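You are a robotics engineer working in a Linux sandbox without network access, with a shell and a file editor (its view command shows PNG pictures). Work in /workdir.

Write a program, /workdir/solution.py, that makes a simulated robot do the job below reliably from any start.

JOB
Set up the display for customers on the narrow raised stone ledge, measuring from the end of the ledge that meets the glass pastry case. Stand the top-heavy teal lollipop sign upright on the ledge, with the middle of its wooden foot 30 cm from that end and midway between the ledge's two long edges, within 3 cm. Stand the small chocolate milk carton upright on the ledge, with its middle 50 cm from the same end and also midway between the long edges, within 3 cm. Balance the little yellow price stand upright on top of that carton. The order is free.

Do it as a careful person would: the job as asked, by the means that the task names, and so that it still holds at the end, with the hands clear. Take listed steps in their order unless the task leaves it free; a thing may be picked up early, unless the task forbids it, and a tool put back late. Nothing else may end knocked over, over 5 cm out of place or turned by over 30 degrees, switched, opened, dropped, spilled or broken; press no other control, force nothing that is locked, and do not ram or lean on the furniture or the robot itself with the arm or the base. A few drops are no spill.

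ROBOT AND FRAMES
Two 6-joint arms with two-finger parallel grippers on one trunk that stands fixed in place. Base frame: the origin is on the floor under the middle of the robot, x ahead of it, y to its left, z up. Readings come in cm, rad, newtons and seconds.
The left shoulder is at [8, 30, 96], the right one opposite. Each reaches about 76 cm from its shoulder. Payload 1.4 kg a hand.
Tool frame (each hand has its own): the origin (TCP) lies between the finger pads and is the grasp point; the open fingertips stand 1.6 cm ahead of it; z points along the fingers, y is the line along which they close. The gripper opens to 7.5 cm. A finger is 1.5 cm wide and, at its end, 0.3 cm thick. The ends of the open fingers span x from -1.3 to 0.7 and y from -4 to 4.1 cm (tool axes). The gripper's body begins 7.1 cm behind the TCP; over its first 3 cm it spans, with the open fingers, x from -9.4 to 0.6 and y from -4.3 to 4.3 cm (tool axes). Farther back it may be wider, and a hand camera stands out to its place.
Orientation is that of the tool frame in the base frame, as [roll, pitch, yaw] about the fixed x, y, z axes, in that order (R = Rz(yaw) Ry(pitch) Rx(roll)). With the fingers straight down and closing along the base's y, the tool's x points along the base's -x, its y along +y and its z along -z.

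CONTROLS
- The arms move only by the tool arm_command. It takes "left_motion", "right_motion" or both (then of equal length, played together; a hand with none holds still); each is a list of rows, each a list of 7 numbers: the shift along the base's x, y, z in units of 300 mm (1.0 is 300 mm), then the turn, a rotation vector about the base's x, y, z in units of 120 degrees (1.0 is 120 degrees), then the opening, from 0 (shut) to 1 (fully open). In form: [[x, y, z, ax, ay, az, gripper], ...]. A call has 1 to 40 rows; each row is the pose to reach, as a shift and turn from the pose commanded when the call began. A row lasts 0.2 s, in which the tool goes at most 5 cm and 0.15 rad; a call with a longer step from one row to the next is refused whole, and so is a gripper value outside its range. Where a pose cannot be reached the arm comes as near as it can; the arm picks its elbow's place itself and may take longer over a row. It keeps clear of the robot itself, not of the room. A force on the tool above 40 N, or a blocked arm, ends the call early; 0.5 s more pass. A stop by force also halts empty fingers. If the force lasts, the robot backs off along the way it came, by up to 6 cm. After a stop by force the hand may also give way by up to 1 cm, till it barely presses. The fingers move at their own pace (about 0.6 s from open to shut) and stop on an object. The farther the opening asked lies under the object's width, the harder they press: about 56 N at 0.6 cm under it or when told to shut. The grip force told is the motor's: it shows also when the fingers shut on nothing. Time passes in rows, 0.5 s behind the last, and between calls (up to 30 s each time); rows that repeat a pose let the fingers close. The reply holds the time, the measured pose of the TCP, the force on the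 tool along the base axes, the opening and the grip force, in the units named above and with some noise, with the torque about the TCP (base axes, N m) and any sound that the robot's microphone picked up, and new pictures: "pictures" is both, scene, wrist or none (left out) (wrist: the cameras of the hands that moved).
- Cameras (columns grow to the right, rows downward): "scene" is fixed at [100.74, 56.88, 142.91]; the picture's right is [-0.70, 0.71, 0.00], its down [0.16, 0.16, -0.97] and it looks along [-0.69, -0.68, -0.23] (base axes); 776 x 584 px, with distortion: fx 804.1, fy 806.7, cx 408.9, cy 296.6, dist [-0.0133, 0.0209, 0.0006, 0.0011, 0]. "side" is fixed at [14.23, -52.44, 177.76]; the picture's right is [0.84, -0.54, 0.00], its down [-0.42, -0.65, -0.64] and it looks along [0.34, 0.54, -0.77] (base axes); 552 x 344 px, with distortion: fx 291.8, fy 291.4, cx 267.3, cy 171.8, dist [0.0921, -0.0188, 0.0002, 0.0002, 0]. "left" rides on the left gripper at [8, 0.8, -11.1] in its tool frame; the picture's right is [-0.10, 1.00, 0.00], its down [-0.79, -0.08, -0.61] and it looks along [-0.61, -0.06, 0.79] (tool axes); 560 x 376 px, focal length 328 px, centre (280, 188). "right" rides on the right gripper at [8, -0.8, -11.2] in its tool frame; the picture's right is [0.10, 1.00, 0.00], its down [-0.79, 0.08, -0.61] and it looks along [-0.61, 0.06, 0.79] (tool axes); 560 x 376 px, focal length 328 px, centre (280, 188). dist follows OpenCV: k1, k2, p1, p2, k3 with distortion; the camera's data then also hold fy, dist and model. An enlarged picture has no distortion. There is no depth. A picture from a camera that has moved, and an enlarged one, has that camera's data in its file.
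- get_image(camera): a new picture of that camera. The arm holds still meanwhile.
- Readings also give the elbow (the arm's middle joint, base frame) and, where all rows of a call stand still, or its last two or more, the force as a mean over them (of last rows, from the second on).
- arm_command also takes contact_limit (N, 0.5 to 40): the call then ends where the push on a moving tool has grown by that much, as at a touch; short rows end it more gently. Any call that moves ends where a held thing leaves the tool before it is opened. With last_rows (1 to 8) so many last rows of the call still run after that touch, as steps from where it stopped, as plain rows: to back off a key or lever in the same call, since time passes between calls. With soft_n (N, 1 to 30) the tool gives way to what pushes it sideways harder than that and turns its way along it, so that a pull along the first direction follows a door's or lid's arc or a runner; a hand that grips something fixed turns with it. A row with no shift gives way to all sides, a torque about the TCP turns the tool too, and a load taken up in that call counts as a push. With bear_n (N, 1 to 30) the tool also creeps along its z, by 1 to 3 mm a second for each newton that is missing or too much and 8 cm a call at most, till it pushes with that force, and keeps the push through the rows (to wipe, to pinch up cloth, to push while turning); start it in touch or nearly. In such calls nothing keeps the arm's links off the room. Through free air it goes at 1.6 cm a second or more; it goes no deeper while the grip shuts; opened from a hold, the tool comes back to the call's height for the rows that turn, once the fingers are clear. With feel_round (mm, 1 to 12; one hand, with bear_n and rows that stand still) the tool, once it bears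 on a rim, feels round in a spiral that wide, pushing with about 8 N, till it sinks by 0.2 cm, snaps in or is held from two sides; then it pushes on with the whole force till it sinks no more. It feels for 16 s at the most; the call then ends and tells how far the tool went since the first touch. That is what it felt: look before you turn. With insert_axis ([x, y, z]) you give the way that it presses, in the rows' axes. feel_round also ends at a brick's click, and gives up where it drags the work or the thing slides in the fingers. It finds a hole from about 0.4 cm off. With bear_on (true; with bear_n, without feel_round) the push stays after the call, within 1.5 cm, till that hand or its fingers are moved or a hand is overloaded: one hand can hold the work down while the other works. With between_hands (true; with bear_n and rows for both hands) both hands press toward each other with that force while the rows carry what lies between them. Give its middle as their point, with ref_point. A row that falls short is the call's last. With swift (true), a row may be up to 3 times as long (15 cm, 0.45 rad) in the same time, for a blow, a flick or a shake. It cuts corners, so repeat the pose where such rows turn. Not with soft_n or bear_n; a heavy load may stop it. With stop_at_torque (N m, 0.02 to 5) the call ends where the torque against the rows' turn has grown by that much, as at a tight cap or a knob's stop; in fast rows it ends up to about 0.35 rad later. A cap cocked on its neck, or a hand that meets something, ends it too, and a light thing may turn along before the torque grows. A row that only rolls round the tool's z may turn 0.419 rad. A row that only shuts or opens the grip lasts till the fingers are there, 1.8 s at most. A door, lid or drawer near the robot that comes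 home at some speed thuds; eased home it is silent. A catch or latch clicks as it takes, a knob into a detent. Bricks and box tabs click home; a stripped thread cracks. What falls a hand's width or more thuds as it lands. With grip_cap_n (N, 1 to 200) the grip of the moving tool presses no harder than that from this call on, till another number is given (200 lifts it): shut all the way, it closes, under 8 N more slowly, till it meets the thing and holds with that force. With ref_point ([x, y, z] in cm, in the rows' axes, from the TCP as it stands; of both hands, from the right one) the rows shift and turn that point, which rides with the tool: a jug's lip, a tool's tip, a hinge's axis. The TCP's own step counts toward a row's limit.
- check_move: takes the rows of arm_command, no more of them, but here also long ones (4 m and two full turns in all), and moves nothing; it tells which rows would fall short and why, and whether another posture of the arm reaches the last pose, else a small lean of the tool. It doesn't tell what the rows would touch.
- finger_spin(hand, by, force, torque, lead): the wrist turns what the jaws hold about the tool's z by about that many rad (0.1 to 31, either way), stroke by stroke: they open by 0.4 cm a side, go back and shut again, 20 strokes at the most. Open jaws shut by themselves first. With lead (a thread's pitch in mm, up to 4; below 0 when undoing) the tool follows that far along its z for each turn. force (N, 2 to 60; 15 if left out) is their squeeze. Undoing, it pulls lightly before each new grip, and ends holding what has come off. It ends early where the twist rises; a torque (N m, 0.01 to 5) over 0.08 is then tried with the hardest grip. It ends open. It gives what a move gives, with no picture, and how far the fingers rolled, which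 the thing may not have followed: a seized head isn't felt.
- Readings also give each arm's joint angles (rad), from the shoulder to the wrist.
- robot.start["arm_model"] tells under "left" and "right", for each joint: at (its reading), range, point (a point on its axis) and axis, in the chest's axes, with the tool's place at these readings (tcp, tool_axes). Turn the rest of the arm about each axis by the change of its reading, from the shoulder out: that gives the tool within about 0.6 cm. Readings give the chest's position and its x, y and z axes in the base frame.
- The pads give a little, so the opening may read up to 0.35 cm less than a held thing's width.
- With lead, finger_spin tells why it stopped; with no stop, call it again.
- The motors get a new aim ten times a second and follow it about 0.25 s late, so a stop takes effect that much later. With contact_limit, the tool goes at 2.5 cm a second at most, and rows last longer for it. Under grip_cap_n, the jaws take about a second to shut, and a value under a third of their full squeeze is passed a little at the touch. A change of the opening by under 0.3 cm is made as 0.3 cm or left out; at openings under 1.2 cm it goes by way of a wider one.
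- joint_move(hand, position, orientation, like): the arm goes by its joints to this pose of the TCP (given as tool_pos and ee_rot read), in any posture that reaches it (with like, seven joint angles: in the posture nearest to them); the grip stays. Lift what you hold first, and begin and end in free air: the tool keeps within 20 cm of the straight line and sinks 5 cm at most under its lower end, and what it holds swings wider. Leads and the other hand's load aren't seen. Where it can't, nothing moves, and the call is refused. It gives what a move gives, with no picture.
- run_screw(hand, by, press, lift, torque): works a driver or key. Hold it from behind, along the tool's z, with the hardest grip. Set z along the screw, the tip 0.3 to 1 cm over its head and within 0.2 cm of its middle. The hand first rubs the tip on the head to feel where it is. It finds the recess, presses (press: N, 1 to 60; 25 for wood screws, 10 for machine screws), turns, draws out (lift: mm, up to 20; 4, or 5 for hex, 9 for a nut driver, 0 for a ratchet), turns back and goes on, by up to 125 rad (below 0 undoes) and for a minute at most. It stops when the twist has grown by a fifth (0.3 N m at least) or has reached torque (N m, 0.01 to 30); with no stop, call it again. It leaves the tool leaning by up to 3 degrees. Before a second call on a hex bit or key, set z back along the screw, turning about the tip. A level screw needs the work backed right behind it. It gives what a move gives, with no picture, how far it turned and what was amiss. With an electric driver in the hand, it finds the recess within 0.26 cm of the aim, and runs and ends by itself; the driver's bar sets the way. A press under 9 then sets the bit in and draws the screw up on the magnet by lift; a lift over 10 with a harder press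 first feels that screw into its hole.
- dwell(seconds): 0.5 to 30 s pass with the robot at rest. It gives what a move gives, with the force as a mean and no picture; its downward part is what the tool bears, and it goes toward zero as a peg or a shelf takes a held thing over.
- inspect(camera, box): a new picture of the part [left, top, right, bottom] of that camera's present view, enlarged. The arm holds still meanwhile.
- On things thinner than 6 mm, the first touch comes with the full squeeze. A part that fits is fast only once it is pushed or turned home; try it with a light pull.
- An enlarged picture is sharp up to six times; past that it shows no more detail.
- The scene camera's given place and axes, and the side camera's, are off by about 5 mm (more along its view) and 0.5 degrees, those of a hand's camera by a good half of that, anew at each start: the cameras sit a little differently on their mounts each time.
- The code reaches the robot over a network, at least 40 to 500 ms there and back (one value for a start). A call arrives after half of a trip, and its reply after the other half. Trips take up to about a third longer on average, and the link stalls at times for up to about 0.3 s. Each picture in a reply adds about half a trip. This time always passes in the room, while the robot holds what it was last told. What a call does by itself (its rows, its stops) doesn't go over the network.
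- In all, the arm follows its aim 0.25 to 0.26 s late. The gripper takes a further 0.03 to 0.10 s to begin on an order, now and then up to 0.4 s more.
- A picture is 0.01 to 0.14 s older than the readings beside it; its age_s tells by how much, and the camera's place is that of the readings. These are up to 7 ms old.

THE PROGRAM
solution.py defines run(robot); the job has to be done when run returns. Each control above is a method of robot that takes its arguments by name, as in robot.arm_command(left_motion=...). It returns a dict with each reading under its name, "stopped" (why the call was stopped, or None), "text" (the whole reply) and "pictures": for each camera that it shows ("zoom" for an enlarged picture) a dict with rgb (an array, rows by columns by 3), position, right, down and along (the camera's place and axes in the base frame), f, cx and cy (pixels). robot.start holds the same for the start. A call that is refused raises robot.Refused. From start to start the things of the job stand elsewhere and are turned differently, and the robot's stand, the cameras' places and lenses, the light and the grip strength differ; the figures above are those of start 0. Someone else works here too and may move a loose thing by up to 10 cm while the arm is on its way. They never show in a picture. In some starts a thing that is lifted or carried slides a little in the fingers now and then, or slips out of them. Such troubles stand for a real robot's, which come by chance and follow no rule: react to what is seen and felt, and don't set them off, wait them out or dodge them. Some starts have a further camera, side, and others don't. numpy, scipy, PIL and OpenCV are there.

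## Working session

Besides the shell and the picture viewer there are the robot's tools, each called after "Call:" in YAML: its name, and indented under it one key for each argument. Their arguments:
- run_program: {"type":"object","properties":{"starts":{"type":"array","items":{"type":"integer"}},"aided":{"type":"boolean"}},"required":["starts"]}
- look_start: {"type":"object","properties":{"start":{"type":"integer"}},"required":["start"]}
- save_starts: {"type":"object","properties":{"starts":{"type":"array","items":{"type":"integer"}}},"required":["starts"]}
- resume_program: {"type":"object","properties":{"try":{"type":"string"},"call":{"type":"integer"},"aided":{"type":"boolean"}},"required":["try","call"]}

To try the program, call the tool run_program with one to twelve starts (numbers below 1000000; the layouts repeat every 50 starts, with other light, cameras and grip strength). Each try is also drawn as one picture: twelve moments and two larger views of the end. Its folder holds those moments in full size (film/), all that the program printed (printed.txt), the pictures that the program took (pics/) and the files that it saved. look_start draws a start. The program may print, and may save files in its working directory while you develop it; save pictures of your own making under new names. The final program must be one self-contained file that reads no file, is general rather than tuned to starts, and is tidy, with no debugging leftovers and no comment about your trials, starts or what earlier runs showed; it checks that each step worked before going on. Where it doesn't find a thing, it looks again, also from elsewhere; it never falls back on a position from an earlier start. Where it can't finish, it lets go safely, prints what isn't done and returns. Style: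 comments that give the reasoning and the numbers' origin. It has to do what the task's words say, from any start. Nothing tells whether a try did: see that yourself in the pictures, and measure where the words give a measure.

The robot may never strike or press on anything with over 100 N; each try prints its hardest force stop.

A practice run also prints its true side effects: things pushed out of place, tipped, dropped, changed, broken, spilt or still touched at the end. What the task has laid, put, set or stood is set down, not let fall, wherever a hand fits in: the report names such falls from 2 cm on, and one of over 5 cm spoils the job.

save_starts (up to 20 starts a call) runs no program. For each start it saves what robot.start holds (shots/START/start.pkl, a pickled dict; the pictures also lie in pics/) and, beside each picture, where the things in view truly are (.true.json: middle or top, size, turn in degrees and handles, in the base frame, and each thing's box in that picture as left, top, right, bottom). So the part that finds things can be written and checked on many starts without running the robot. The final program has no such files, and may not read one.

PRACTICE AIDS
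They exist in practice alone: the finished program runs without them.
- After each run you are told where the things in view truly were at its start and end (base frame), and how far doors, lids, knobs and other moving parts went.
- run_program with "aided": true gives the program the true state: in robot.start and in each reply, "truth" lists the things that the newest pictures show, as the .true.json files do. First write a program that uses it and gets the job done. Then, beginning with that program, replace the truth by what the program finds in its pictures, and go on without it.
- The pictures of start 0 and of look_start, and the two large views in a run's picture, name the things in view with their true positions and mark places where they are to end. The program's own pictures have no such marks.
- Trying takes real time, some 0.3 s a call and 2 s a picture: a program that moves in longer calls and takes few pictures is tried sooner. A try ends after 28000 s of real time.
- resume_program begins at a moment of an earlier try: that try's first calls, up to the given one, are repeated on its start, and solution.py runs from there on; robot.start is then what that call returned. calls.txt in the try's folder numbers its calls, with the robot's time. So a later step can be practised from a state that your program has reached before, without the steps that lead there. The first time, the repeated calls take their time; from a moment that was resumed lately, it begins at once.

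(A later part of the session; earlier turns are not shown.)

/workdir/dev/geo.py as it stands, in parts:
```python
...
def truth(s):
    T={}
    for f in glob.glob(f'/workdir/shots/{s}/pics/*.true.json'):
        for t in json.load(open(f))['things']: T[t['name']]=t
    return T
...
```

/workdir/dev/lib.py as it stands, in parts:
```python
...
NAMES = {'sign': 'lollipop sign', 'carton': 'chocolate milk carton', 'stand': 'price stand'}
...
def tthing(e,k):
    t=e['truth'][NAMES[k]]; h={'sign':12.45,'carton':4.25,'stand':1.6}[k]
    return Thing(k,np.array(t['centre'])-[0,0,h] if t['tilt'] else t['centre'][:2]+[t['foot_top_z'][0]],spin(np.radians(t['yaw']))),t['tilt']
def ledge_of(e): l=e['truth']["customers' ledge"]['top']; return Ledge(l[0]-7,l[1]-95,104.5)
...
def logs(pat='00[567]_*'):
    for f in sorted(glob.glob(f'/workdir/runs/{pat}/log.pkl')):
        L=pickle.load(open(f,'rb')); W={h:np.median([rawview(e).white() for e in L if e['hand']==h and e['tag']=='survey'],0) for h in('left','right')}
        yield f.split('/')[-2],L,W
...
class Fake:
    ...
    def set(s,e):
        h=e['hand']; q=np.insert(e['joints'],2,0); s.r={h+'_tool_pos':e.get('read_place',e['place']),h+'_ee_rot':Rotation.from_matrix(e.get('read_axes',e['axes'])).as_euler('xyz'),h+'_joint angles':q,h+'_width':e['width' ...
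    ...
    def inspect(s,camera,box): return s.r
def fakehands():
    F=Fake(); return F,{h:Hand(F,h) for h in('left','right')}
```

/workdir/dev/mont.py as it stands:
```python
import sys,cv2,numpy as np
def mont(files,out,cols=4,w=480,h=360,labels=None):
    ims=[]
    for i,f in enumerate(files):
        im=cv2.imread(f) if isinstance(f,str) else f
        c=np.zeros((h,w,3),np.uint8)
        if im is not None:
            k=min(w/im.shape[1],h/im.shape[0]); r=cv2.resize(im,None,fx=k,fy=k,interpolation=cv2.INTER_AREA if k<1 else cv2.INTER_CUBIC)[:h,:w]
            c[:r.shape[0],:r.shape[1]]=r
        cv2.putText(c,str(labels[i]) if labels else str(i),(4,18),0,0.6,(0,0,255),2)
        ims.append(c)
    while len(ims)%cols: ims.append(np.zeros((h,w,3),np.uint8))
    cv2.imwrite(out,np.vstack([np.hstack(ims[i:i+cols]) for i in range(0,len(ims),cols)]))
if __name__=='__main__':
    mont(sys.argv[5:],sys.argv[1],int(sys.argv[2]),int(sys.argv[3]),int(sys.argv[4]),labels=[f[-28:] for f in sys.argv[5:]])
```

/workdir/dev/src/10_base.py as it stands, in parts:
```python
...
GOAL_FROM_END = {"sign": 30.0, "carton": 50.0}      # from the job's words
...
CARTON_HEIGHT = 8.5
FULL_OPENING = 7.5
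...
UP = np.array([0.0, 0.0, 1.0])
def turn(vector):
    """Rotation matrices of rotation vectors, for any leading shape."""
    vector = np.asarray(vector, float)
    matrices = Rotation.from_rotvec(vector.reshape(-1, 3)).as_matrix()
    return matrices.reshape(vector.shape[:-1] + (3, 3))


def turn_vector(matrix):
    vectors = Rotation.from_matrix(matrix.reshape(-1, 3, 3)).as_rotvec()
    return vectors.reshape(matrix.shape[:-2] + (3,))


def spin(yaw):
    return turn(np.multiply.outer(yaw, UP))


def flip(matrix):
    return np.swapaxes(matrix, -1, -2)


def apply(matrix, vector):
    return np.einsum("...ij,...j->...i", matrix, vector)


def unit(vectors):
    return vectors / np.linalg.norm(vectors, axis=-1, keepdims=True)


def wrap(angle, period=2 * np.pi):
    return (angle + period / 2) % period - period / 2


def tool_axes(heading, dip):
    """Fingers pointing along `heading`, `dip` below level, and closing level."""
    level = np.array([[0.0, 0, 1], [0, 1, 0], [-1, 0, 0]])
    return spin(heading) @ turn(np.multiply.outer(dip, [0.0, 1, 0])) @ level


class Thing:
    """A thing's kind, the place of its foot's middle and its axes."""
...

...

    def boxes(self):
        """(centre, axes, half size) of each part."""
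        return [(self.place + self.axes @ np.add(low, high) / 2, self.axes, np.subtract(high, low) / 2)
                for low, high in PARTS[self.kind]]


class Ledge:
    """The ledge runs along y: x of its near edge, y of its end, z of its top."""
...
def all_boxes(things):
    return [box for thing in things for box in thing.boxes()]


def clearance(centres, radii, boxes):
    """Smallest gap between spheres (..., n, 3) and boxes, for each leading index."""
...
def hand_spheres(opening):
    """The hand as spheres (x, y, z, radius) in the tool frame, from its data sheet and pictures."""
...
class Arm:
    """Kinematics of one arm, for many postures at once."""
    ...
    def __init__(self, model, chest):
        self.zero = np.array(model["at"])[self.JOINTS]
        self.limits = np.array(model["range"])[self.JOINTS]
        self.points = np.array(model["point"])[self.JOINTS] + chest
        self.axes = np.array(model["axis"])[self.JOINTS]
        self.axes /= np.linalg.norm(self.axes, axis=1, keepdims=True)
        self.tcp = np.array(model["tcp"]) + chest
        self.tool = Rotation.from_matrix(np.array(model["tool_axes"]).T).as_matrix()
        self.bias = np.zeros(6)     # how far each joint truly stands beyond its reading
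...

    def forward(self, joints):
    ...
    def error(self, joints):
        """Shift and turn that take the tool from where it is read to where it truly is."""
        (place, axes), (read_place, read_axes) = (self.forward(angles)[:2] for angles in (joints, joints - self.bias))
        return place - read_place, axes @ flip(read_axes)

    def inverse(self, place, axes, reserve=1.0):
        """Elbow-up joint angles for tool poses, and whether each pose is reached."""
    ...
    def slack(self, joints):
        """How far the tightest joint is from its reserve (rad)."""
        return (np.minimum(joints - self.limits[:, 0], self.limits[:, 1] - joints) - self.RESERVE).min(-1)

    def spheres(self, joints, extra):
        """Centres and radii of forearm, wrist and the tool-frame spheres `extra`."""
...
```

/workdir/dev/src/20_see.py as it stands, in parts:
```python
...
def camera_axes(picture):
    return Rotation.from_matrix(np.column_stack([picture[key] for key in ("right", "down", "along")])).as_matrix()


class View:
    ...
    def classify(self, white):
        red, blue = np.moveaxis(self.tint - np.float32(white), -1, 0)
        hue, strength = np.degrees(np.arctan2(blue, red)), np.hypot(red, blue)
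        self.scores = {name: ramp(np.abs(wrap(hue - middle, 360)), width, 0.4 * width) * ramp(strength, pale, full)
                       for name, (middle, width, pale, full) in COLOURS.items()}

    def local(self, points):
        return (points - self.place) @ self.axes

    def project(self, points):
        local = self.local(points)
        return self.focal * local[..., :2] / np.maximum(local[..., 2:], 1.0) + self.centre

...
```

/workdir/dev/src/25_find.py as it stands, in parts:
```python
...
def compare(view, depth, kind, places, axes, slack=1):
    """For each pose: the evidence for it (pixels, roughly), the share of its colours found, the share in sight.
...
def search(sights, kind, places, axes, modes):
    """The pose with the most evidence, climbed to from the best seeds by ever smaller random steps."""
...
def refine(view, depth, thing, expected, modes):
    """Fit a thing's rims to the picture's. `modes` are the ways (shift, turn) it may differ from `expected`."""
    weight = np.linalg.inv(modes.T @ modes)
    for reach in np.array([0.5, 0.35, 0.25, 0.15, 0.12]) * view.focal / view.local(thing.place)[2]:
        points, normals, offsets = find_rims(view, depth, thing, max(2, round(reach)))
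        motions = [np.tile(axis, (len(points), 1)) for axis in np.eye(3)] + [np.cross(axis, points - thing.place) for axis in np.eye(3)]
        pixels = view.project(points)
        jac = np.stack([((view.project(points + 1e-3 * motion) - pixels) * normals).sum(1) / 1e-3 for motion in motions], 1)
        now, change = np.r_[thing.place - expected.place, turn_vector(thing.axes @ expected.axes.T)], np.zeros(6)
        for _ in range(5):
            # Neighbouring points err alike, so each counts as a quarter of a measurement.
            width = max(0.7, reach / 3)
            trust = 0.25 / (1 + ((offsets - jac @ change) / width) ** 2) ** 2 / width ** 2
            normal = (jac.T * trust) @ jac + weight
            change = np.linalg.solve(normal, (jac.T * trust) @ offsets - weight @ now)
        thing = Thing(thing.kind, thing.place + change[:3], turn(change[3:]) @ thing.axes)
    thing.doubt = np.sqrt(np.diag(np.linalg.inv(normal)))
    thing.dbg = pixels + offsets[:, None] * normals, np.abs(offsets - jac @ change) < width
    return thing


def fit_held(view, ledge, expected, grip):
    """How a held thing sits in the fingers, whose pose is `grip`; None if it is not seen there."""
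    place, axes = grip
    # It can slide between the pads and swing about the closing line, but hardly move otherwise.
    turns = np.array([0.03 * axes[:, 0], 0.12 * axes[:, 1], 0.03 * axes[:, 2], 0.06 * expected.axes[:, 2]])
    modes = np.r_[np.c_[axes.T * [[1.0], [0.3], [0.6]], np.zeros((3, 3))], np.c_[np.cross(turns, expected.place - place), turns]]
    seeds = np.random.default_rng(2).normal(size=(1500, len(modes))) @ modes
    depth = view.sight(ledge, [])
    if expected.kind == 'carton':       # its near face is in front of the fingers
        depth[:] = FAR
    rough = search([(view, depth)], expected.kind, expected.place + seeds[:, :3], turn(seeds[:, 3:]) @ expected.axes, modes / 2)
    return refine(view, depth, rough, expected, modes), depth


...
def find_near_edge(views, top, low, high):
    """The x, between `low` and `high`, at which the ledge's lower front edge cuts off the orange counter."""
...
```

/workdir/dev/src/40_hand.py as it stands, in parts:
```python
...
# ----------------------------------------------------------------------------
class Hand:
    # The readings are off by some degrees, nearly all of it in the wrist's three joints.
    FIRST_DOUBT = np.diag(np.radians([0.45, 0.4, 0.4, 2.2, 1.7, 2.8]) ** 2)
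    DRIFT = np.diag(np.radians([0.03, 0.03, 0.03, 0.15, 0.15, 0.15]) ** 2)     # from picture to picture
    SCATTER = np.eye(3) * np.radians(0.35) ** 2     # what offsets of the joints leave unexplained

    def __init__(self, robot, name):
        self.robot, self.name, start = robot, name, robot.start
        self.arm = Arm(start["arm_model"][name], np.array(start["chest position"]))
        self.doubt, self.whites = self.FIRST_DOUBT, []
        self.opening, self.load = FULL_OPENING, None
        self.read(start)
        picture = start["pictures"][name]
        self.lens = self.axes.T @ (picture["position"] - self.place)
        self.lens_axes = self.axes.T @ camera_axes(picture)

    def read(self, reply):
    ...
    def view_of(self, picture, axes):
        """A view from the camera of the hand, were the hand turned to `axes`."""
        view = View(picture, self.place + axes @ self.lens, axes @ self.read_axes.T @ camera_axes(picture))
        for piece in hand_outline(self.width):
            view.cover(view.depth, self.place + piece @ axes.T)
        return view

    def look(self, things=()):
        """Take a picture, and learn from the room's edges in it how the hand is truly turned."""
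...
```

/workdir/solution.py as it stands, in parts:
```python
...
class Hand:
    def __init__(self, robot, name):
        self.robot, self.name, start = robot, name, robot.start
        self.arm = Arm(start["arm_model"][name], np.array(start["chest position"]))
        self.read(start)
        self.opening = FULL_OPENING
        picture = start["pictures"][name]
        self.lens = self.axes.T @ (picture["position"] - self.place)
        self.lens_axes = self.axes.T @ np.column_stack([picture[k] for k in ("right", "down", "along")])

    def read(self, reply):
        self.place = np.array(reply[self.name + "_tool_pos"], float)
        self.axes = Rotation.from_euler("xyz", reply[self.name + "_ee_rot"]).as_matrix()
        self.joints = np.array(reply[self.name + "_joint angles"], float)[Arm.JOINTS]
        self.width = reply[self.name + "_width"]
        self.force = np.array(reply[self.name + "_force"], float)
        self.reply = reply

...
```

```bash
cd /workdir/dev/src; mkdir -p ../old; cp *.py ../old/; cp /workdir/solution.py ../old/solution_aided.py
cat > 30_plan.py <<'EOF'


# ----------------------------------------------------------------------------
# Planning. The ledge is above the shoulders and the camera hangs under the
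# hand, so everything is taken from the side, with the fingers dipping a little.
# ----------------------------------------------------------------------------
class Style:
    """How one kind of thing is taken, and how it is looked at.

    `sides` lists the headings relative to the thing's long side (degrees), each with the width
    to be gripped, the opening to come with and an extra cost. The hand comes from, and leaves
    to, `back` cm behind and `rise` cm above the grip. `middle` is the height that looks aim at.
    """

    def __init__(self, sides, slants, dips, heights, back, rise, force, middle):
        self.sides, self.slants, self.dips, self.heights = sides, np.radians(slants), np.radians(dips), heights
        self.back, self.rise, self.force, self.middle = back, rise, force, middle


STYLES = {
    # By the post, under the board; hard, since the heavy board would swing in a light grip.
    "sign": Style(sides=[(90, 1.0, 4.5, 0)], slants=[-10, 0, 10], dips=[8, 11, 14, 17], heights=[5.5, 6.2, 7.0],
                  back=7.0, rise=0.0, force=45, middle=6.0),
    # Above its centre of weight, so that it hangs upright; lightly, as it would be crushed.
    "carton": Style(sides=[(0, 4.0, 7.5, 0), (180, 4.0, 7.5, 0), (90, 6.0, 7.5, 1.5), (-90, 6.0, 7.5, 1.5)],
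                    slants=[-8, 0, 8], dips=[10, 17, 24, 31, 38], heights=[5.2, 6.2],
                    back=6.5, rise=3.0, force=10, middle=4.2),
    # By the card's faces, above its foot; edge to edge it would buckle.
    "stand": Style(sides=[(0, 0.2, 5.0, 0), (180, 0.2, 5.0, 0)], slants=[-30, -20, -10, 0, 10, 20, 30],
                   dips=[14, 20, 26, 32, 37, 42], heights=[2.5], back=4.0, rise=4.0, force=8, middle=1.6),
}
MARGIN = 0.6            # least gap between the arm and anything else: twice the error of a close look
LIFTS = (2.5, 3.5, 5.2, 7.0, 10.5)      # from just clear of the stone to over the stand and over the carton
PUT_HEADINGS = np.radians(np.arange(-70, 71, 10.0))
EASY = 3.5              # a transfer that costs no more than this needs no detour
IN_PLACE = 1.7          # of the 3 cm allowed, the rest is left for the error in measuring the ledge


class Scene:
    """The ledge and the things on it, as last seen."""

    def __init__(self, ledge, things):
        self.ledge, self.things = ledge, things

    def others(self, kind):
        return [thing for name, thing in self.things.items() if name != kind]

    def with_thing(self, thing):
        return Scene(self.ledge, {**self.things, thing.kind: thing})

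    def goal(self, kind):
        if kind == "stand":
            return self.things["carton"].place + CARTON_HEIGHT * UP
        return self.ledge.spot(GOAL_FROM_END[kind])

    def stacked(self):
        return "stand" in self.things and self.things["stand"].place[2] > self.ledge.top + CARTON_HEIGHT / 2

    def open_steps(self):
        steps = [kind for kind in GOAL_FROM_END if kind not in self.things
                 or np.linalg.norm((self.things[kind].place - self.goal(kind))[:2]) > IN_PLACE]
        return steps + ["stand"] * ("carton" in steps or not self.stacked())


def between(first, second, step=2.0, angle=0.08):
    """Poses along the straight way between two poses, both ends included."""
    vector = turn_vector(second[1] @ first[1].T)
    count = int(max(np.linalg.norm(second[0] - first[0]) / step, np.linalg.norm(vector) / angle)) + 2
    share = np.linspace(0, 1, count)[:, None]
    return first[0] + share * (second[0] - first[0]), turn(share * vector) @ first[1]


def through(poses, **steps):
    legs = [between(a, b, **steps) for a, b in zip(poses, poses[1:])]
    return tuple(np.concatenate([legs[0][part][:1]] + [leg[part][1:] for leg in legs]) for part in (0, 1))


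def backed_off(pose, back, rise):
    place, axes = pose
    return place - back * unit(axes[..., :, 2] * [1, 1, 0]) + rise * UP, axes


def heading_of(pose):
    return np.arctan2(pose[1][1, 2], pose[1][0, 2])


def thing_points(thing):
    """Points 2 cm apart at most that fill a thing."""
    grids = [(centre, axes, np.meshgrid(*[np.linspace(-h, h, int(h) + 2) for h in half])) for centre, axes, half in thing.boxes()]
    return np.vstack([centre + np.stack(grid, -1).reshape(-1, 3) @ axes.T for centre, axes, grid in grids])


def crowds(thing, others, gap=1.5):
    """Whether a thing would stand too near others. The stand and the carton under it don't count."""
    beside = [other for other in others if abs(other.place[2] - thing.place[2]) < CARTON_HEIGHT / 2]
    return clearance(thing_points(thing), 0.0, all_boxes(beside)) < gap


def rate_grips(arm, style, opening, grips, boxes):
    """Cost of coming to each grip pose and leaving it with open fingers; infinite where that fails."""
    (places, axes), start = grips, backed_off(grips, style.back, style.rise)[0]
    way = np.stack([places + share * (start - places) for share in np.linspace(0, 1, 5)] + [places + LIFTS[0] * UP], 1)
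    joints, reached = arm.inverse(way, np.broadcast_to(axes[:, None], way.shape + (3,)))
    gap = clearance(*arm.spheres(joints[:, :5], hand_spheres(opening)), boxes + [arm.other]).min(1)
    cost = 3 * np.maximum(0, 1.6 - gap) + 4 * np.maximum(0, 0.25 - arm.slack(joints).min(1))
    return np.where(reached.all(1) & (gap > MARGIN), cost, np.inf)


class Transfer:
    """One pick and put: the hand, the grip's width and opening, and the tool's poses at both ends."""

    def __init__(self, cost, hand, width, opening, held, pick, put):
        self.cost, self.hand, self.width, self.opening = cost, hand, width, opening
        self.kind, self.held, self.pick, self.put = held.kind, held, pick, put
        self.result, self.way = held.carried(pick, put), None

    def find_way(self, arm, scene):
        """Look for the lowest clear way with the load: what slips from low down comes to least harm."""
        hand, load = hand_spheres(self.width), (thing_points(self.held) - self.pick[0]) @ self.pick[1]
        fixed, loose = scene.ledge.boxes() + [arm.other], all_boxes(scene.others(self.kind))
        for lift, pull in product(LIFTS, (0.0, 3.0)):
            height = max(self.pick[0][2], self.put[0][2]) + lift
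            aloft = [(np.array([place[0] - pull, place[1], height]), axes) for place, axes in (self.pick, self.put)]
            joints, reached = arm.inverse(*through([self.pick] + aloft + [self.put]), reserve=0.6)
            places, axes = through(aloft)
            if (reached.all() and clearance(*arm.spheres(joints, hand), fixed + loose).min() > MARGIN
                    and clearance(places[:, None] + load @ flip(axes), 0.0, loose).min() > 1.8):
                self.way = aloft
                return True
        return False


def plan_transfer(arms, scene, kind, goal, put_headings=PUT_HEADINGS):
    """The best way to take a thing to the place `goal` with one hand, or None."""
    thing, style = scene.things[kind], STYLES[kind]
    if kind == "carton" and scene.stacked():
        return None
    boxes = scene.ledge.boxes() + all_boxes(scene.others(kind))
    slants, dips, heights = (grid.ravel() for grid in np.meshgrid(style.slants, style.dips, style.heights))
    # The hand passes under the sign's board, and the sign ends up facing the way it did.
    board, board_at_goal = (Thing(kind, place, thing.axes).boxes()[3:] for place in (thing.place, goal))
    options, ends = [], {}
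    for (name, arm), (side, width, opening, side_cost) in product(arms.items(), style.sides):
        headings = wrap(thing.yaw + np.radians(side) + slants)
        if np.abs(headings).min() > np.pi / 2:
            continue
        picks = thing.place + np.outer(heights, UP), tool_axes(headings, dips)
        costs = rate_grips(arm, style, opening, picks, boxes + board) + side_cost + np.abs(dips - style.dips[-2]) / 2
        costs += (slants / (0.3 if kind == "stand" else 0.15)) ** 2
        for i in np.flatnonzero(np.isfinite(costs)):
            turned = headings[i:i + 1] if kind == "sign" else put_headings
            key = name, dips[i], heights[i], turned[0]
            if key not in ends:
                puts = np.tile(goal + heights[i] * UP, (len(turned), 1)), tool_axes(turned, np.full(len(turned), dips[i]))
                ends[key] = puts, rate_grips(arm, style, opening, puts, boxes + board_at_goal)
            puts, end_costs = ends[key]
            totals = costs[i] + end_costs + 0.3 * np.abs(wrap(turned - headings[i]))
            # Closing fingers swing the carton and the stand square to their pads; the round post stays as it is.
            held = thing if kind == "sign" else Thing(kind, thing.place, spin(thing.yaw + slants[i]))
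            options += [Transfer(totals[j], name, width, opening, held, (picks[0][i], picks[1][i]), (puts[0][j], puts[1][j]))
                        for j in np.argsort(totals)[:3] if np.isfinite(totals[j])]
    options = [plan for plan in sorted(options, key=lambda plan: plan.cost)[:60] if not crowds(plan.result, scene.others(kind))]
    return next((plan for plan in options[:20] if plan.find_way(arms[plan.hand], scene)), None)


def next_transfer(arms, scene):
    """The next move: the first open step, or a move aside that makes the open steps go better."""
    todo = scene.open_steps()
    steps = todo[:1] if todo[0] == "sign" else todo     # the sign ends far from the other two

    def outlook(state):
        """How hard the steps are from that state, and the first one's plan."""
        total, plans = 0.0, []
        for kind in steps:
            plan = plan_transfer(arms, state, kind, state.goal(kind))
            if plan is None:
                return total + (40 if plans else 80), (plans + [None])[0]
            total, plans, state = total + max(0, plan.cost - EASY), plans + [plan], state.with_thing(plan.result)
        return total, plans[0]

    best_cost, best = outlook(scene)
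    detour = 1.5        # what one more transfer is reckoned to cost
    for kind in ("stand", "carton") if "carton" in todo else ("stand",):
        here = np.r_[scene.things[kind].place[:2], scene.ledge.top]
        spots = [scene.ledge.spot(GOAL_FROM_END["carton"] + along) + [across, 0, 0]
                 for along in (12, 17, 24, 32, 41, -9) for across in (0, -2.5)]
        spots = sorted(spots + [here] * (not scene.stacked()), key=lambda spot: np.linalg.norm(spot - here))
        for spot, heading in product(spots, np.radians([-30, 30, 0] if kind == "stand" else [0])):
            if best_cost <= detour + 1.5:
                return best
            aside = plan_transfer(arms, scene, kind, spot, heading + np.radians([-10.0, 0, 10]))
            cost = np.inf if aside is None else detour + max(0, aside.cost - EASY)
            if cost < best_cost - 0.5:
                cost += outlook(scene.with_thing(aside.result))[0]
                best_cost, best = min((best_cost, best), (cost, aside), key=lambda option: option[0])
    return best


def free_route(arm, start, end, opening, boxes):
    """Poses of the clearest way between two poses: straight if possible, else drawn back from the ledge."""
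    hand, routes = hand_spheres(opening), []
    pulls = ((0, 6), (6, 0), (6, 6), (12, 6), (6, 12), (12, 12), (18, 18))
    detours = [[(place + [-by, 0, rise], axes) for (place, axes), by in zip((start, end), pull)] for rise in (0, 4) for pull in pulls]
    for vias in [[]] + detours:
        joints, reached = arm.inverse(*through([start] + vias + [end]), reserve=0.0)
        gap = clearance(*arm.spheres(joints, hand), boxes + [arm.other])
        routes.append((gap.min() - min(2.0, gap[0], gap[-1]) - 0.5 * (~reached).sum(), vias + [end]))
        if routes[-1][0] > -0.15:
            break
    return max(routes, key=lambda route: route[0])[1]


def view_pose(arm, lens, scene, kind, heading, tried=()):
    """A pose from which the hand's camera sees a thing well, near `heading` and away from the poses `tried`."""
    thing = scene.things[kind]
    target = thing.place + STYLES[kind].middle * UP
    grid = np.meshgrid(np.radians(np.arange(-80, 81, 10.0)), [23, 26, 29, 33], np.radians([5, 10, 15, 20, 25, 30]))
    headings, distances, slopes = (values.ravel() for values in grid)
    sight = tool_axes(headings, slopes)[:, :, 2] * distances[:, None]
    # The fingers dip further than the line of sight, so that the thing shows just under their tips.
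    axes = tool_axes(headings, slopes + np.radians({"sign": 30, "carton": 27, "stand": 22}[kind]))
    places = target - sight - apply(axes, lens * [1, 0, 1])
    joints, reached = arm.inverse(places, axes)
    gap = clearance(*arm.spheres(joints, hand_spheres(FULL_OPENING)), scene.ledge.boxes() + all_boxes(scene.things.values()) + [arm.other])
    share = np.linspace(0.1, 0.6, 8)
    hidden = -clearance(target - share[:, None] * sight[:, None], 3.5 * (1 - share), all_boxes(scene.others(kind)))
    cost = 2 * np.abs(wrap(headings - heading)) + (distances - 23) / 5 + 6 * np.abs(slopes - 0.31) + 2 * np.maximum(hidden, 0)
    if kind == "stand":     # edge-on the card has no area, and face-on its turn hardly shows
        cost += 8 * (np.abs(np.sin(headings - thing.yaw)) < 0.45) + 1.5 * (np.abs(np.sin(headings - thing.yaw)) > 0.93)
    for pose in tried:
        cost += 10 * (np.linalg.norm(places - pose[0], axis=1) < 5)
    cost[~reached | (gap < 2.5)] = np.inf
    best = cost.argmin()
    return cost[best], (places[best], axes[best])
EOF
python3 - <<'EOF'
s=open('10_base.py').read()
s=s.replace('''    def boxes(self):
        """(centre, axes, half size) of each part."""''','''    def carried(self, first, second):
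        """The thing after a tool that holds it has gone from one pose to another."""
        twist = second[1] @ first[1].T
        return Thing(self.kind, second[0] + twist @ (self.place - first[0]), twist @ self.axes)

    def boxes(self):
        """(centre, axes, half size) of each part."""''')
s=s.replace('''        self.bias = np.zeros(6)     # how far each joint truly stands beyond its reading
''','''        self.bias = np.zeros(6)     # how far each joint truly stands beyond its reading
        self.side = np.sign(self.points[0, 1])
        self.other = np.array([10, -35 * self.side, 118]), np.eye(3), np.array([17, 7, 22])     # the other arm, parked
        self.park = np.array([24, 35 * self.side, 115.0]), tool_axes(0, np.radians(50))
''')
s=s.replace('''def wrap(angle''','''def unit(vectors):
    return vectors / np.linalg.norm(vectors, axis=-1, keepdims=True)


def wrap(angle''')
open('10_base.py','w').write(s)
s=open('20_see.py').read()
s=s.replace('''def unit(vectors):
    return vectors / np.linalg.norm(vectors, axis=-1, keepdims=True)


''','')
open('20_see.py','w').write(s)
EOF
cat > ../tplan.py <<'EOF'
from lib import *
d=load(0); arms={h:Arm(d['arm_model'][h],np.array(d['chest position'])) for h in('left','right')}
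for a in arms.values(): j,ok=a.inverse(*a.park); print(j,ok,a.slack(j))
rng=np.random.default_rng(int(sys.argv[1]) if len(sys.argv)>1 else 0); nz=len(sys.argv)>1
for s in range(20):
    T=truth(s); l=T["customers' ledge"]['top']; L=Ledge(l[0]-7,l[1]-95,104.5)
    S=Scene(L,{k:Thing(k,np.r_[T[n]['centre'][:2]+nz*rng.normal(size=2)*[1,3*(k!='sign')],104.5],spin(np.radians(T[n]['yaw'])+nz*rng.normal()*(0.05 if k=='sign' else 2))) for k,n in NAMES.items()})
    if any(crowds(t,S.others(t.kind),0.5) for t in S.things.values()): continue
    out=f'{s:2d} '; t0=time.time()
    for it in range(7):
        if not S.open_steps(): break
        p=next_transfer(arms,S)
        if p is None: out+='NONE'; break
        aside=np.linalg.norm(p.result.place-S.goal(p.kind))>.5
        out+=f'| {p.kind[:2]}{"*" if aside else ""} {p.hand[0]} c{p.cost:.1f} '+(f'w{p.width:.0f} az{np.degrees(heading_of(p.pick)):.0f}>{np.degrees(heading_of(p.put)):.0f} ' if p.kind!='sign' else f'h{p.pick[0][2]-104.5:.1f} ')+f'd{np.degrees(-np.arcsin(p.pick[1][2,2])):.0f} up{p.way[0][0][2]-p.pick[0][2]:.0f} '
        S=S.with_thing(p.result)
    print(out,round(time.time()-t0,1),flush=True)
EOF
cd ..; timeout 550 python3 tplan.py
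```

```text
[-0.44 -0.51  1.56  1.44  1.29 -0.34] True 0.03188302928444259
[-0.44 -0.51  1.56  1.44  1.29 -0.34] True 0.03198943283691241
 0 | si r c1.0 h5.5 d8 up2 | st* l c5.6 w0 az-68>-40 d37 up2 | ca l c0.6 w4 az-67>-40 d31 up5 | st l c0.8 w0 az-40>-40 d14 up11  23.1
 1 NONE 6.6
 2 | si r c1.0 h5.5 d8 up2 | ca r c0.1 w4 az38>40 d17 up5 | st r c0.7 w0 az-1>40 d14 up11  1.0
 3 | si r c1.1 h5.5 d8 up2 | st* r c4.0 w0 az15>-20 d14 up2 | ca r c0.0 w4 az53>50 d31 up2 | st r c1.2 w0 az-10>-10 d14 up11  4.7
 4 | si r c1.0 h5.5 d8 up2 | ca l c1.6 w6 az-36>-40 d24 up5 | st r c0.7 w0 az22>50 d14 up11  1.0
 5 | si r c1.0 h5.5 d8 up2 | st* l c3.8 w0 az-66>-40 d37 up2 | ca l c0.0 w4 az-44>-40 d31 up5 | st l c1.9 w0 az-30>-40 d26 up11  1.9
 6 | si r c1.0 h5.5 d8 up2 | ca l c1.6 w6 az-17>-20 d24 up5 | st l c0.9 w0 az3>-10 d14 up11  1.2
 7 | si r c1.0 h5.5 d8 up2 | st* l c3.7 w0 az-59>-40 d37 up2 | ca l c0.1 w4 az-54>-50 d31 up5 | st l c2.4 w0 az-20>-50 d20 up11  1.9
 8 | si r c1.0 h5.5 d8 up2 | ca l c0.2 w4 az10>0 d10 up5 | st l c1.0 w0 az-41>-40 d14 up11  0.9
 9 | si r c1.0 h5.5 d8 up2 | ca l c0.0 w4 az-3>0 d31 up5 | st l c0.7 w0 az-31>0 d14 up11  1.0
10 | si r c1.0 h5.5 d8 up2 | ca l c0.4 w4 az33>0 d10 up5 | st r c0.8 w0 az0>0 d14 up11  1.0
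11 | si r c1.0 h5.5 d8 up2 | ca l c1.5 w6 az-30>-30 d31 up5 | st r c0.6 w0 az42>50 d14 up11  0.9
12 | si r c1.0 h5.5 d8 up2 | ca l c0.3 w4 az28>-10 d24 up5 | st l c5.6 w0 az43>-10 d14 up11  1.4
13 | si r c1.0 h5.5 d8 up2 | ca l c0.1 w4 az-18>-20 d24 up5 | st r c0.8 w0 az29>-10 d14 up11  0.9
14 | si r c1.0 h5.5 d8 up2 | ca l c0.5 w4 az37>-20 d17 up5 | st l c3.9 w0 az-29>-40 d14 up11  0.8
15 | si r c1.0 h5.5 d8 up2 | ca l c0.1 w4 az14>0 d24 up5 | st r c2.0 w0 az35>0 d14 up11  0.9
16 | si r c1.0 h5.5 d8 up2 | ca l c2.1 w4 az-41>-40 d24 up5 | st l c0.8 w0 az-27>-40 d14 up11  0.9
17 | si r c1.0 h5.5 d8 up2 | ca l c0.1 w4 az-8>-20 d31 up5 | st l c1.1 w0 az28>-20 d14 up11  0.9
18 | si r c1.0 h5.5 d8 up2 | st* l c1.3 w0 az9>-20 d14 up2 | ca l c1.6 w6 az-9>-20 d24 up5 | st l c0.8 w0 az-20>-20 d14 up11  3.6
19 | si r c1.0 h5.5 d8 up2 | ca l c0.1 w4 az-15>-10 d24 up5 | st l c0.5 w0 az-5>-10 d14 up11  0.9
```

```bash
cd /workdir/dev; cat > t9.py <<'EOF'
from lib import *
d=load(0); arms={h:Arm(d['arm_model'][h],np.array(d['chest position'])) for h in('left','right')}
for s in range(20):
    T=truth(s); l=T["customers' ledge"]['top']; L=Ledge(l[0]-7,l[1]-95,104.5)
    print(s,L.near+7,L.end,*[(k[:2],round(T[n]['centre'][0]-L.near-7,1),round(T[n]['centre'][1]-L.end,1),T[n]['yaw']) for k,n in NAMES.items()])
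s=1;T=truth(s); l=T["customers' ledge"]['top']; L=Ledge(l[0]-7,l[1]-95,104.5)
S=Scene(L,{k:Thing(k,np.r_[T[n]['centre'][:2],104.5],spin(np.radians(T[n]['yaw']))) for k,n in NAMES.items()})
th=S.things['sign']; arm=arms['right']
for P in (th.place,S.goal('sign')):
  for dip in (5,8,11,14,17,20,24):
    row=[]
    for h in (5.5,6.2,7,7.7):
        A=tool_axes(0,np.radians(dip)); j,ok=arm.inverse(P+h*UP,A); c,r=arm.spheres(j,hand_spheres(4.5))
        row.append(f"{int(ok)} {arm.slack(j):.2f} L{clearance(c,r,L.boxes()):.1f} B{clearance(c,r,Thing('sign',P,th.axes).boxes()[3:]):.1f} O{clearance(c,r,all_boxes(S.others('sign'))):.1f}")
    print(dip,*row,sep=' | ')
EOF
python3 t9.py
```

```text
0 51.2 -58.8 ('si', -1.2, 40.6, -90.0) ('ca', 0.1, 73.6, 113.0) ('st', -0.1, 59.3, 92.0)
1 56.2 -48.8 ('si', 4.7, 48.5, -90.0) ('ca', -0.3, 71.4, 8.0) ('st', 2.6, 66.0, 21.0)
2 51.2 -58.8 ('si', -1.1, 38.8, -90.0) ('ca', -4.2, 77.5, 38.0) ('st', -1.0, 58.6, 179.0)
3 46.2 -53.8 ('si', 2.2, 43.9, -90.0) ('ca', -2.5, 63.8, -127.0) ('st', -0.7, 56.4, -175.0)
4 51.2 -58.8 ('si', -0.4, 41.8, -90.0) ('ca', 1.4, 83.6, -126.0) ('st', -0.2, 62.7, -158.0)
5 51.2 -53.8 ('si', 2.7, 42.2, -90.0) ('ca', 1.7, 82.8, 136.0) ('st', 2.2, 61.3, 104.0)
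6 51.2 -58.8 ('si', -1.8, 44.5, -90.0) ('ca', -1.5, 87.6, 73.0) ('st', 0.0, 72.9, 3.0)
7 51.2 -48.8 ('si', 0.5, 44.0, -90.0) ('ca', 0.9, 74.4, 126.0) ('st', 2.7, 58.8, -69.0)
8 56.2 -58.8 ('si', 0.5, 41.3, -90.0) ('ca', -0.8, 85.1, -170.0) ('st', -0.8, 58.2, 139.0)
9 51.2 -48.8 ('si', -1.9, 47.8, -90.0) ('ca', 2.0, 69.1, 177.0) ('st', -1.1, 60.6, 149.0)
10 56.2 -58.8 ('si', -1.2, 44.0, -90.0) ('ca', -0.7, 82.4, -147.0) ('st', 1.3, 64.3, 170.0)
11 51.2 -53.8 ('si', 1.0, 49.7, -90.0) ('ca', 0.3, 78.8, -120.0) ('st', -0.8, 67.5, 42.0)
12 56.2 -53.8 ('si', -0.9, 49.2, -90.0) ('ca', 0.0, 86.5, -152.0) ('st', -0.3, 70.4, -107.0)
13 56.2 -53.8 ('si', 2.0, 41.3, -90.0) ('ca', 1.2, 77.9, 162.0) ('st', 1.0, 63.8, 29.0)
14 51.2 -63.8 ('si', 2.0, 49.6, -90.0) ('ca', 0.7, 86.6, 37.0) ('st', 1.1, 65.0, -59.0)
15 51.2 -53.8 ('si', 2.4, 38.6, -90.0) ('ca', -0.8, 73.0, 14.0) ('st', 0.5, 65.6, 55.0)
16 56.2 -58.8 ('si', -0.7, 49.0, -90.0) ('ca', 1.1, 79.3, 131.0) ('st', -2.1, 59.6, 153.0)
17 56.2 -48.8 ('si', -1.6, 45.7, -90.0) ('ca', -1.3, 71.6, -8.0) ('st', 0.8, 63.0, -142.0)
18 51.2 -58.8 ('si', 2.0, 37.4, -90.0) ('ca', -2.9, 77.3, -99.0) ('st', -0.8, 56.1, 19.0)
19 56.2 -53.8 ('si', -1.2, 43.5, -90.0) ('ca', -0.8, 75.5, 165.0) ('st', 1.8, 62.6, -5.0)
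5 | 1 0.73 L-0.6 B1.7 O11.0 | 1 0.73 L-0.6 B1.4 O11.2 | 1 0.73 L-0.6 B0.9 O11.5 | 1 0.73 L-0.6 B0.4 O11.8
8 | 1 0.74 L-0.3 B1.4 O11.1 | 1 0.74 L-0.3 B1.2 O11.3 | 1 0.73 L-0.3 B0.7 O11.6 | 1 0.70 L-0.1 B0.2 O11.9
11 | 1 0.71 L0.1 B1.2 O11.2 | 1 0.68 L0.1 B1.0 O11.4 | 1 0.64 L0.2 B0.6 O11.7 | 1 0.61 L0.6 B0.1 O12.0
14 | 1 0.62 L0.4 B0.9 O11.3 | 1 0.58 L0.5 B0.8 O11.5 | 1 0.54 L0.8 B0.4 O11.8 | 1 0.49 L1.3 B-0.1 O12.2
17 | 1 0.50 L0.8 B0.6 O11.4 | 1 0.46 L1.0 B0.5 O11.6 | 1 0.41 L1.5 B0.2 O12.0 | 1 0.35 L2.0 B-0.3 O12.3
20 | 1 0.37 L1.3 B0.3 O11.5 | 1 0.31 L1.6 B0.2 O11.7 | 1 0.24 L2.2 B-0.1 O12.1 | 1 0.16 L2.7 B-0.4 O12.4
24 | 1 0.09 L2.0 B-0.1 O11.6 | 0 0.00 L2.0 B-0.1 O11.3 | 0 0.00 L-0.4 B-0.0 O10.9 | 0 0.00 L-3.6 B2.6 O10.4
5 | 1 0.68 L4.1 B1.7 O29.7 | 1 0.70 L4.1 B1.4 O29.8 | 1 0.73 L4.1 B0.9 O29.9 | 1 0.75 L4.1 B0.4 O30.0
8 | 1 0.74 L4.4 B1.4 O29.7 | 1 0.76 L4.4 B1.2 O29.8 | 1 0.79 L4.4 B0.7 O29.9 | 1 0.81 L4.5 B0.2 O30.0
11 | 1 0.80 L4.6 B1.2 O29.7 | 1 0.82 L4.8 B1.0 O29.8 | 1 0.85 L4.8 B0.6 O30.0 | 1 0.87 L4.9 B0.1 O30.1
14 | 1 0.86 L4.5 B0.9 O29.8 | 1 0.88 L5.1 B0.8 O29.9 | 1 0.91 L5.3 B0.4 O30.0 | 1 0.94 L5.4 B-0.1 O30.1
17 | 1 0.92 L4.4 B0.6 O29.8 | 1 0.95 L5.1 B0.5 O29.9 | 1 0.98 L5.7 B0.2 O30.0 | 1 1.01 L5.9 B-0.3 O30.2
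20 | 1 0.99 L4.4 B0.3 O29.8 | 1 1.02 L5.1 B0.2 O29.9 | 1 1.06 L5.9 B-0.1 O30.1 | 1 1.09 L6.5 B-0.4 O30.2
24 | 1 1.09 L4.3 B-0.1 O29.8 | 1 1.09 L5.0 B-0.2 O30.0 | 1 1.06 L5.8 B-0.4 O30.1 | 1 1.02 L6.5 B-0.4 O30.3
```

```bash
cd /workdir/dev/src
python3 - <<'EOF'
s=open('30_plan.py').read()
s=s.replace('''dips=[8, 11, 14, 17], heights=[5.5, 6.2, 7.0],''','''dips=[8, 11, 14, 17, 20], heights=[5.5, 6.2, 7.0],''')
s=s.replace('''MARGIN = 0.6            # least gap between the arm and anything else: twice the error of a close look
''','''MARGIN = 0.7            # gap to keep between the arm and anything else: twice the error of a close look
''')
s=s.replace('''    cost = 3 * np.maximum(0, 1.6 - gap) + 4 * np.maximum(0, 0.25 - arm.slack(joints).min(1))
    return np.where(reached.all(1) & (gap > MARGIN), cost, np.inf)''','''    cost = 3 * np.maximum(0, 1.6 - gap) + 15 * np.maximum(0, MARGIN - gap) + 4 * np.maximum(0, 0.25 - arm.slack(joints).min(1))
    return np.where(reached.all(1) & (gap > MARGIN / 3), cost, np.inf)''')
s=s.replace('''            places, axes = through(aloft)
            if (reached.all() and clearance(*arm.spheres(joints, hand), fixed + loose).min() > MARGIN
''','''            gap = clearance(*arm.spheres(joints, hand), fixed + loose)
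            places, axes = through(aloft)
            if (reached.all() and gap.min() > min(MARGIN, gap[0], gap[-1]) - 0.05
''')
s=s.replace('''    # The hand passes under the sign's board, and the sign ends up facing the way it did.
    board, board_at_goal = (Thing(kind, place, thing.axes).boxes()[3:] for place in (thing.place, goal))
''','''    # The fingers pass close under the sign's board, which is measured along with the post and so needs less margin.
    board, board_at_goal = ([(centre, axes, half - 0.4) for centre, axes, half in Thing(kind, place, thing.axes).boxes()[3:]]
                            for place in (thing.place, goal))
''')
s=s.replace('''            turned = headings[i:i + 1] if kind == "sign" else put_headings
''','''            turned = headings[i:i + 1] if kind == "sign" else put_headings      # the sign keeps facing the customers
''')
old=s[s.index('''            if best_cost <= detour + 1.5:'''):s.index('''def free_route''')]
s=s.replace(old,'''            if best_cost <= 2 * detour:
                return best
            aside = plan_transfer(arms, scene, kind, spot, heading + np.radians([-10.0, 0, 10]))
            cost = np.inf if aside is None else detour + max(0, aside.cost - EASY)
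            if cost < best_cost - 0.5:
                after = outlook(scene.with_thing(aside.result))[0]
                if cost + after < best_cost:
                    best_cost, best = cost + after, aside
                    if after < 1 and cost < 3 * detour:
                        return best
    return best


''')
open('30_plan.py','w').write(s)

s=open('10_base.py').read()
s=s.replace("np.array([24, 35 * self.side, 115.0]), tool_axes(0, np.radians(50))","np.array([24, 35 * self.side, 114.0]), tool_axes(0, np.radians(46))")
open('10_base.py','w').write(s)

s=open('25_find.py').read()
s=s.replace('''    """Fit a thing's rims to the picture's. `modes` are the ways (shift, turn) it may differ from `expected`."""''',
'''    """Fit a thing's rims to the picture's: the thing, and for each rim point found whether it agrees.

    `modes` are the ways (shift, turn) in which it may differ from `expected`.
    """''')
s=s.replace('''    thing.doubt = np.sqrt(np.diag(np.linalg.inv(normal)))
    thing.dbg = pixels + offsets[:, None] * normals, np.abs(offsets - jac @ change) < width
    return thing
''','''    return thing, np.abs(offsets - jac @ change) < width


def is_there(view, depth, thing, agreeing):
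    """Whether a fit is a true one. These show 55 % or more of their colours and of their rims; chance ones far less."""
    evidence, found, seen = np.ravel(compare(view, depth, thing.kind, thing.place[None], thing.axes[None]))
    return evidence > 0 and found > 0.5 and seen > 0.1 and len(agreeing) >= 10 and agreeing.mean() > 0.4


def seeds_for(scene, kind, centre, spread, count):
    """Random upright poses on the ledge round `centre`, and for the stand also on the carton."""
    random = np.random.default_rng(3)
    places = np.r_[centre[:2], scene.ledge.top] + random.uniform(-1, 1, (count, 3)) * spread
    if kind == "stand" and "carton" in scene.things:
        places[:400] = scene.goal("stand") + random.uniform(-1, 1, (400, 3)) * [2.5, 2.5, 0.7]
    return places, spin(random.uniform(-1, 1, count) * (0.7 if kind == "sign" else np.pi / 2) - np.pi / 2)


def standing(scene, thing):
    """The thing set upright on what is under it."""
    height = scene.ledge.top + CARTON_HEIGHT * (thing.place[2] > scene.ledge.top + CARTON_HEIGHT / 2)
    return Thing(thing.kind, np.r_[thing.place[:2], height], spin(thing.yaw))


SLIDE = np.diag([1, 1, 0.35, 0, 0, 0.2])                # steps in the search for an upright thing
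UPRIGHT = np.diag([3, 3, 1, 0.007, 0.007, 0.3])         # and its freedom in the fit


def locate(view, scene, kind, reach=12.0):
    """The thing as a close view shows it, within `reach` cm of where it was; None if it is not seen."""
    before, depth = scene.things[kind], view.sight(scene.ledge, scene.others(kind))
    places, axes = seeds_for(scene, kind, before.place, [min(reach, 8), reach, 1.0], int(800 + 200 * reach))
    nearby = np.random.default_rng(4).normal(size=(400, 6)) @ SLIDE
    places[-400:], axes[-400:] = before.place + nearby[:, :3], turn(nearby[:, 3:]) @ before.axes
    rough = search([(view, depth)], kind, places, axes, SLIDE)
    thing, agreeing = refine(view, depth, rough, standing(scene, rough), UPRIGHT)
    return Thing(kind, thing.place, spin(thing.yaw)) if is_there(view, depth, thing, agreeing) else None


def locate_anywhere(views, scene, kind):
    """The thing's rough pose from several far views of the whole ledge; None if it is not seen."""
    sights = [(view, view.sight(scene.ledge, scene.others(kind))) for view in views]
    thing = search(sights, kind, *seeds_for(scene, kind, scene.ledge.spot(60), [6, 52, 0.7], 6000), SLIDE)
    evidence, found, _ = max(tuple(np.ravel(compare(*sight, kind, thing.place[None], thing.axes[None]))) for sight in sights)
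    return standing(scene, thing) if evidence > 30 and found > 0.5 else None
''')
s=s.replace('''    if expected.kind == 'carton':       # its''','''    if expected.kind == "carton":       # its''')
s=s.replace('''    return refine(view, depth, rough, expected, modes), depth
''','''    thing, agreeing = refine(view, depth, rough, expected, modes)
    return thing if is_there(view, depth, thing, agreeing) else None
''')
open('25_find.py','w').write(s)
EOF
cat >> 40_hand.py <<'EOF'

    def enlarge(self, view, target, half_width):
        """A sharper view of the surroundings of `target` in the view just taken."""
        size = np.array(view.depth.shape[::-1])
        half = size * np.clip(view.focal * half_width / view.local(target)[2] / size[0], 1 / 12, 1 / 2)
        middle = np.clip(view.project(target), half, size - half)
        reply = self.robot.inspect(camera=self.name, box=[int(edge) for edge in np.r_[middle - half, middle + half]])
        view = self.view_of(reply["pictures"]["zoom"], self.seen_axes)
        view.classify(np.mean(self.whites, axis=0))
        return view

    def play(self, places, axes, openings, **options):
        """Send poses as read, each relative to the present one, so that the command stays as far ahead as it is."""
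        since = self.read_place, self.read_axes
        for first in range(0, len(places), 40):
            part = slice(first, first + 40)
            rows = np.c_[(places[part] - since[0]) / 30, turn_vector(axes[part] @ since[1].T) / np.radians(120),
                         np.clip(openings[part] / FULL_OPENING, 0, 1)]
            self.read(self.robot.arm_command(**{self.name + "_motion": rows.tolist()}, **options))
            if self.reply["stopped"]:
                raise Upset(f"the {self.name} arm was stopped ({self.reply['stopped']})")
            since = places[part][-1], axes[part][-1]

    def go(self, poses, step=3.0):
        """Move through true poses, by `step` cm a row at most and turning slower in proportion."""
        way = [(self.read_place, self.read_axes)]
        for place, axes in poses:
            shift, twist = self.arm.error(self.arm.inverse(place, axes, reserve=0.0)[0])
            way.append((place - shift, twist.T @ axes))
        places, axes = through(way, step=step, angle=0.02 + 0.03 * step)
        self.play(places[1:], axes[1:], np.full(len(places) - 1, self.opening))

    def reach(self, pose, step, within):
        """Go to a pose, and make up for what the soft joints fall short."""
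        self.go([pose], step)
        self.settle(pose, within)

    def settle(self, pose, within):
        for _ in range(4):
            if np.linalg.norm(pose[0] - self.place) > within:
                self.go([pose], 0.6)

    def shift(self, vector, step):
        self.go([(self.place + vector, self.axes)], step)

    def jaws(self, opening, rows=4, **options):
        openings = np.r_[np.linspace(self.width, opening, rows + 1)[1:], opening]
        self.opening = opening
        self.play(np.tile(self.read_place, (rows + 1, 1)), np.tile(self.read_axes, (rows + 1, 1, 1)), openings, **options)

    def lower_until_touch(self, height):
        """Feel down with the load, which should touch with the tool at `height`; False if nothing is there.

        Friction drowns the force readings, but the tool stops following its command once the load stands.
        """
        heights = [self.place[2]]
        while heights[-1] > height - 1.3 and len(heights) < 25:
            self.shift(-0.35 * UP, 0.18)
            heights.append(self.place[2])
            # The joints' friction alone may hold two steps back, so an early touch has to last for three.
            steps = 2 if heights[-1] < height + 0.8 and len(heights) > 3 else 3
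            if len(heights) > steps and heights[-1 - steps] - heights[-1] < 0.1 * steps:
                self.shift(0.35 * (steps - 1) * UP, 0.3)        # take most of the pressure off again
                return True
        return False

    def release(self, opening):
        """Open in stages, so that a thing which stands a little askew settles against the pads."""
        width = self.width
        for wider, rows in ((0.35, 2), (1.0, 4)):
            self.jaws(min(width + wider, FULL_OPENING), rows)
        self.jaws(max(opening, self.opening))
EOF
python3 - <<'EOF'
s=open('/workdir/dev/src/40_hand.py').read()
s=s.replace('''class Hand:
''','''class Upset(Exception):
    """A step did not go as planned; the scene has to be looked at anew."""


class Hand:
''',1)
s=s.replace('''        self.opening, self.load = FULL_OPENING, None
''','''        self.opening = FULL_OPENING
''')
s=s.replace('''        self.lens_axes = self.axes.T @ camera_axes(picture)
''','')
open('/workdir/dev/src/40_hand.py','w').write(s)
EOF
cd ..; cat > t10.py <<'EOF'
# close looks, pre looks, carton at 'stand over', near edge in close looks
from lib import *
rng=np.random.default_rng(0); R={}
def add(k,*v): R.setdefault(k,[]).append(np.r_[v])
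for run,L,W in logs(sys.argv[1] if len(sys.argv)>1 else '007_*'):
    F,H=fakehands(); T=ledge_of(L[3])
    for i,e in enumerate(L):
        if 'zoom' in e['tag']: continue
        F.set(e); h=H[e['hand']]; k=e['tag'].split()[0]
        TT={o:tthing(e,o) for o in NAMES if NAMES[o] in e['truth']}
        if re.search('(sign|carton) (lifted|over|down)| at|watch',e['tag']): continue
        v=h.look([t for t,_ in TT.values()])
        if k=='survey': continue
        S=Scene(Ledge(T.near,T.end,104.5),{o:Thing(o,t.place+np.r_[rng.normal(size=2)*.7,0],t.axes) for o,(t,_) in TT.items()})
        w=e['tag'].split()[1]
        if w in('over','down'): k='carton'; S.things.pop('stand')
        elif w=='lifted': continue
        if TT[k][1]: continue
        if k=='stand' and w!='pre': F.set(L[i+1]); v2=h.enlarge(v,TT[k][0].place,7)
        else: v2=v
        r=locate(v2,S,k); t=TT[k][0]; hd=heading_of(h.pose); key=k+' '+('look' if w=='after' else w)
        if r is None: print(run,i,e['tag'],'NOT FOUND obliq',np.degrees(wrap(hd-t.yaw,np.pi)).round(),'dip',np.degrees(-np.arcsin(h.axes[2,2])).round()); continue
        add(key,*(spin(-hd)@(r.place-t.place)),np.degrees(wrap(r.yaw-t.yaw,np.pi)))
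        if w in('look','after'):
            top=r.place[2]-(t.place[2]-104.5); n=find_near_edge([v],top,T.near-4,T.near+4)
            if n: add('near',n-T.near,n-T.near-(r.place-t.place)[0])
            else: add('nonear',0)
for k,v in R.items(): v=np.array(v); print(k,len(v)); print(np.percentile(v,[0,50,100],axis=0).T.round(1).tolist(),v.std(0))
EOF
time python3 t10.py
```

```text
007_start50 16 stand over NOT FOUND obliq 28.0 dip 39.0
007_start50 17 stand down NOT FOUND obliq 28.0 dip 38.0
007_start50 35 stand down NOT FOUND obliq 10.0 dip 14.0
007_start53 17 stand down NOT FOUND obliq 88.0 dip 16.0
007_start53 32 stand over NOT FOUND obliq -82.0 dip 16.0
007_start55 16 stand over NOT FOUND obliq 5.0 dip 36.0
007_start55 17 stand down NOT FOUND obliq 5.0 dip 35.0
007_start55 32 stand over NOT FOUND obliq 1.0 dip 19.0
007_start55 35 stand down NOT FOUND obliq 1.0 dip 18.0
007_start56 23 stand over NOT FOUND obliq 89.0 dip 15.0
007_start57 16 stand over NOT FOUND obliq 12.0 dip 36.0
007_start57 17 stand down NOT FOUND obliq 13.0 dip 34.0
007_start57 35 stand down NOT FOUND obliq -1.0 dip 17.0
007_start58 23 stand over NOT FOUND obliq -30.0 dip 13.0
sign look 12
[[-0.6, 0.2, 1.2], [-0.9, -0.3, 0.1], [-0.3, 0.1, 0.4], [-0.7, 0.1, 0.8]] [0.8  0.29 0.23 0.37]
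near 15
[[-1.4, -0.6, 1.4], [-0.7, -0.1, 0.2]] [0.71 0.19]
sign pre 6
[[-1.3, -0.5, 0.8], [-0.7, -0.3, -0.1], [-0.1, 0.6, 1.2], [-19.6, 1.1, 8.0]] [ 0.71  0.22  0.49 10.21]
stand look 20
[[-2.0, -0.2, 1.5], [-1.2, 1.0, 1.6], [-0.3, -0.0, 0.5], [-0.9, 0.1, 5.2]] [0.92 0.84 0.21 1.31]
nonear 29
[[0.0, 0.0, 0.0]] [0.]
stand pre 10
[[-3.8, 0.5, 1.9], [-0.9, 0.7, 1.7], [-0.5, 0.1, 1.5], [-8.1, -0.6, 17.7]] [1.9  0.92 0.53 6.29]
carton look 12
[[-1.0, 0.1, 1.3], [-0.2, 0.4, 0.8], [-0.5, -0.2, 0.7], [-0.4, 0.6, 5.5]] [0.8  0.28 0.33 1.51]
carton pre 6
[[-0.6, 0.1, 1.3], [-0.0, 0.4, 0.5], [-0.4, -0.2, 0.6], [1.2, 2.3, 4.9]] [0.75 0.2  0.36 1.16]
carton over 3
[[-10.9, -0.4, 0.8], [-0.9, 0.5, 3.3], [-0.8, -0.0, 0.3], [-60.8, -19.1, 1.6]] [ 5.24  1.76  0.46 25.94]
carton down 3
[[-1.1, -0.5, 0.8], [0.1, 0.7, 0.9], [-0.2, -0.2, 0.2], [-1.3, -0.4, 0.6]] [0.8  0.35 0.21 0.79]
real	0m37.156s
user	0m35.341s
sys	0m1.516s
```

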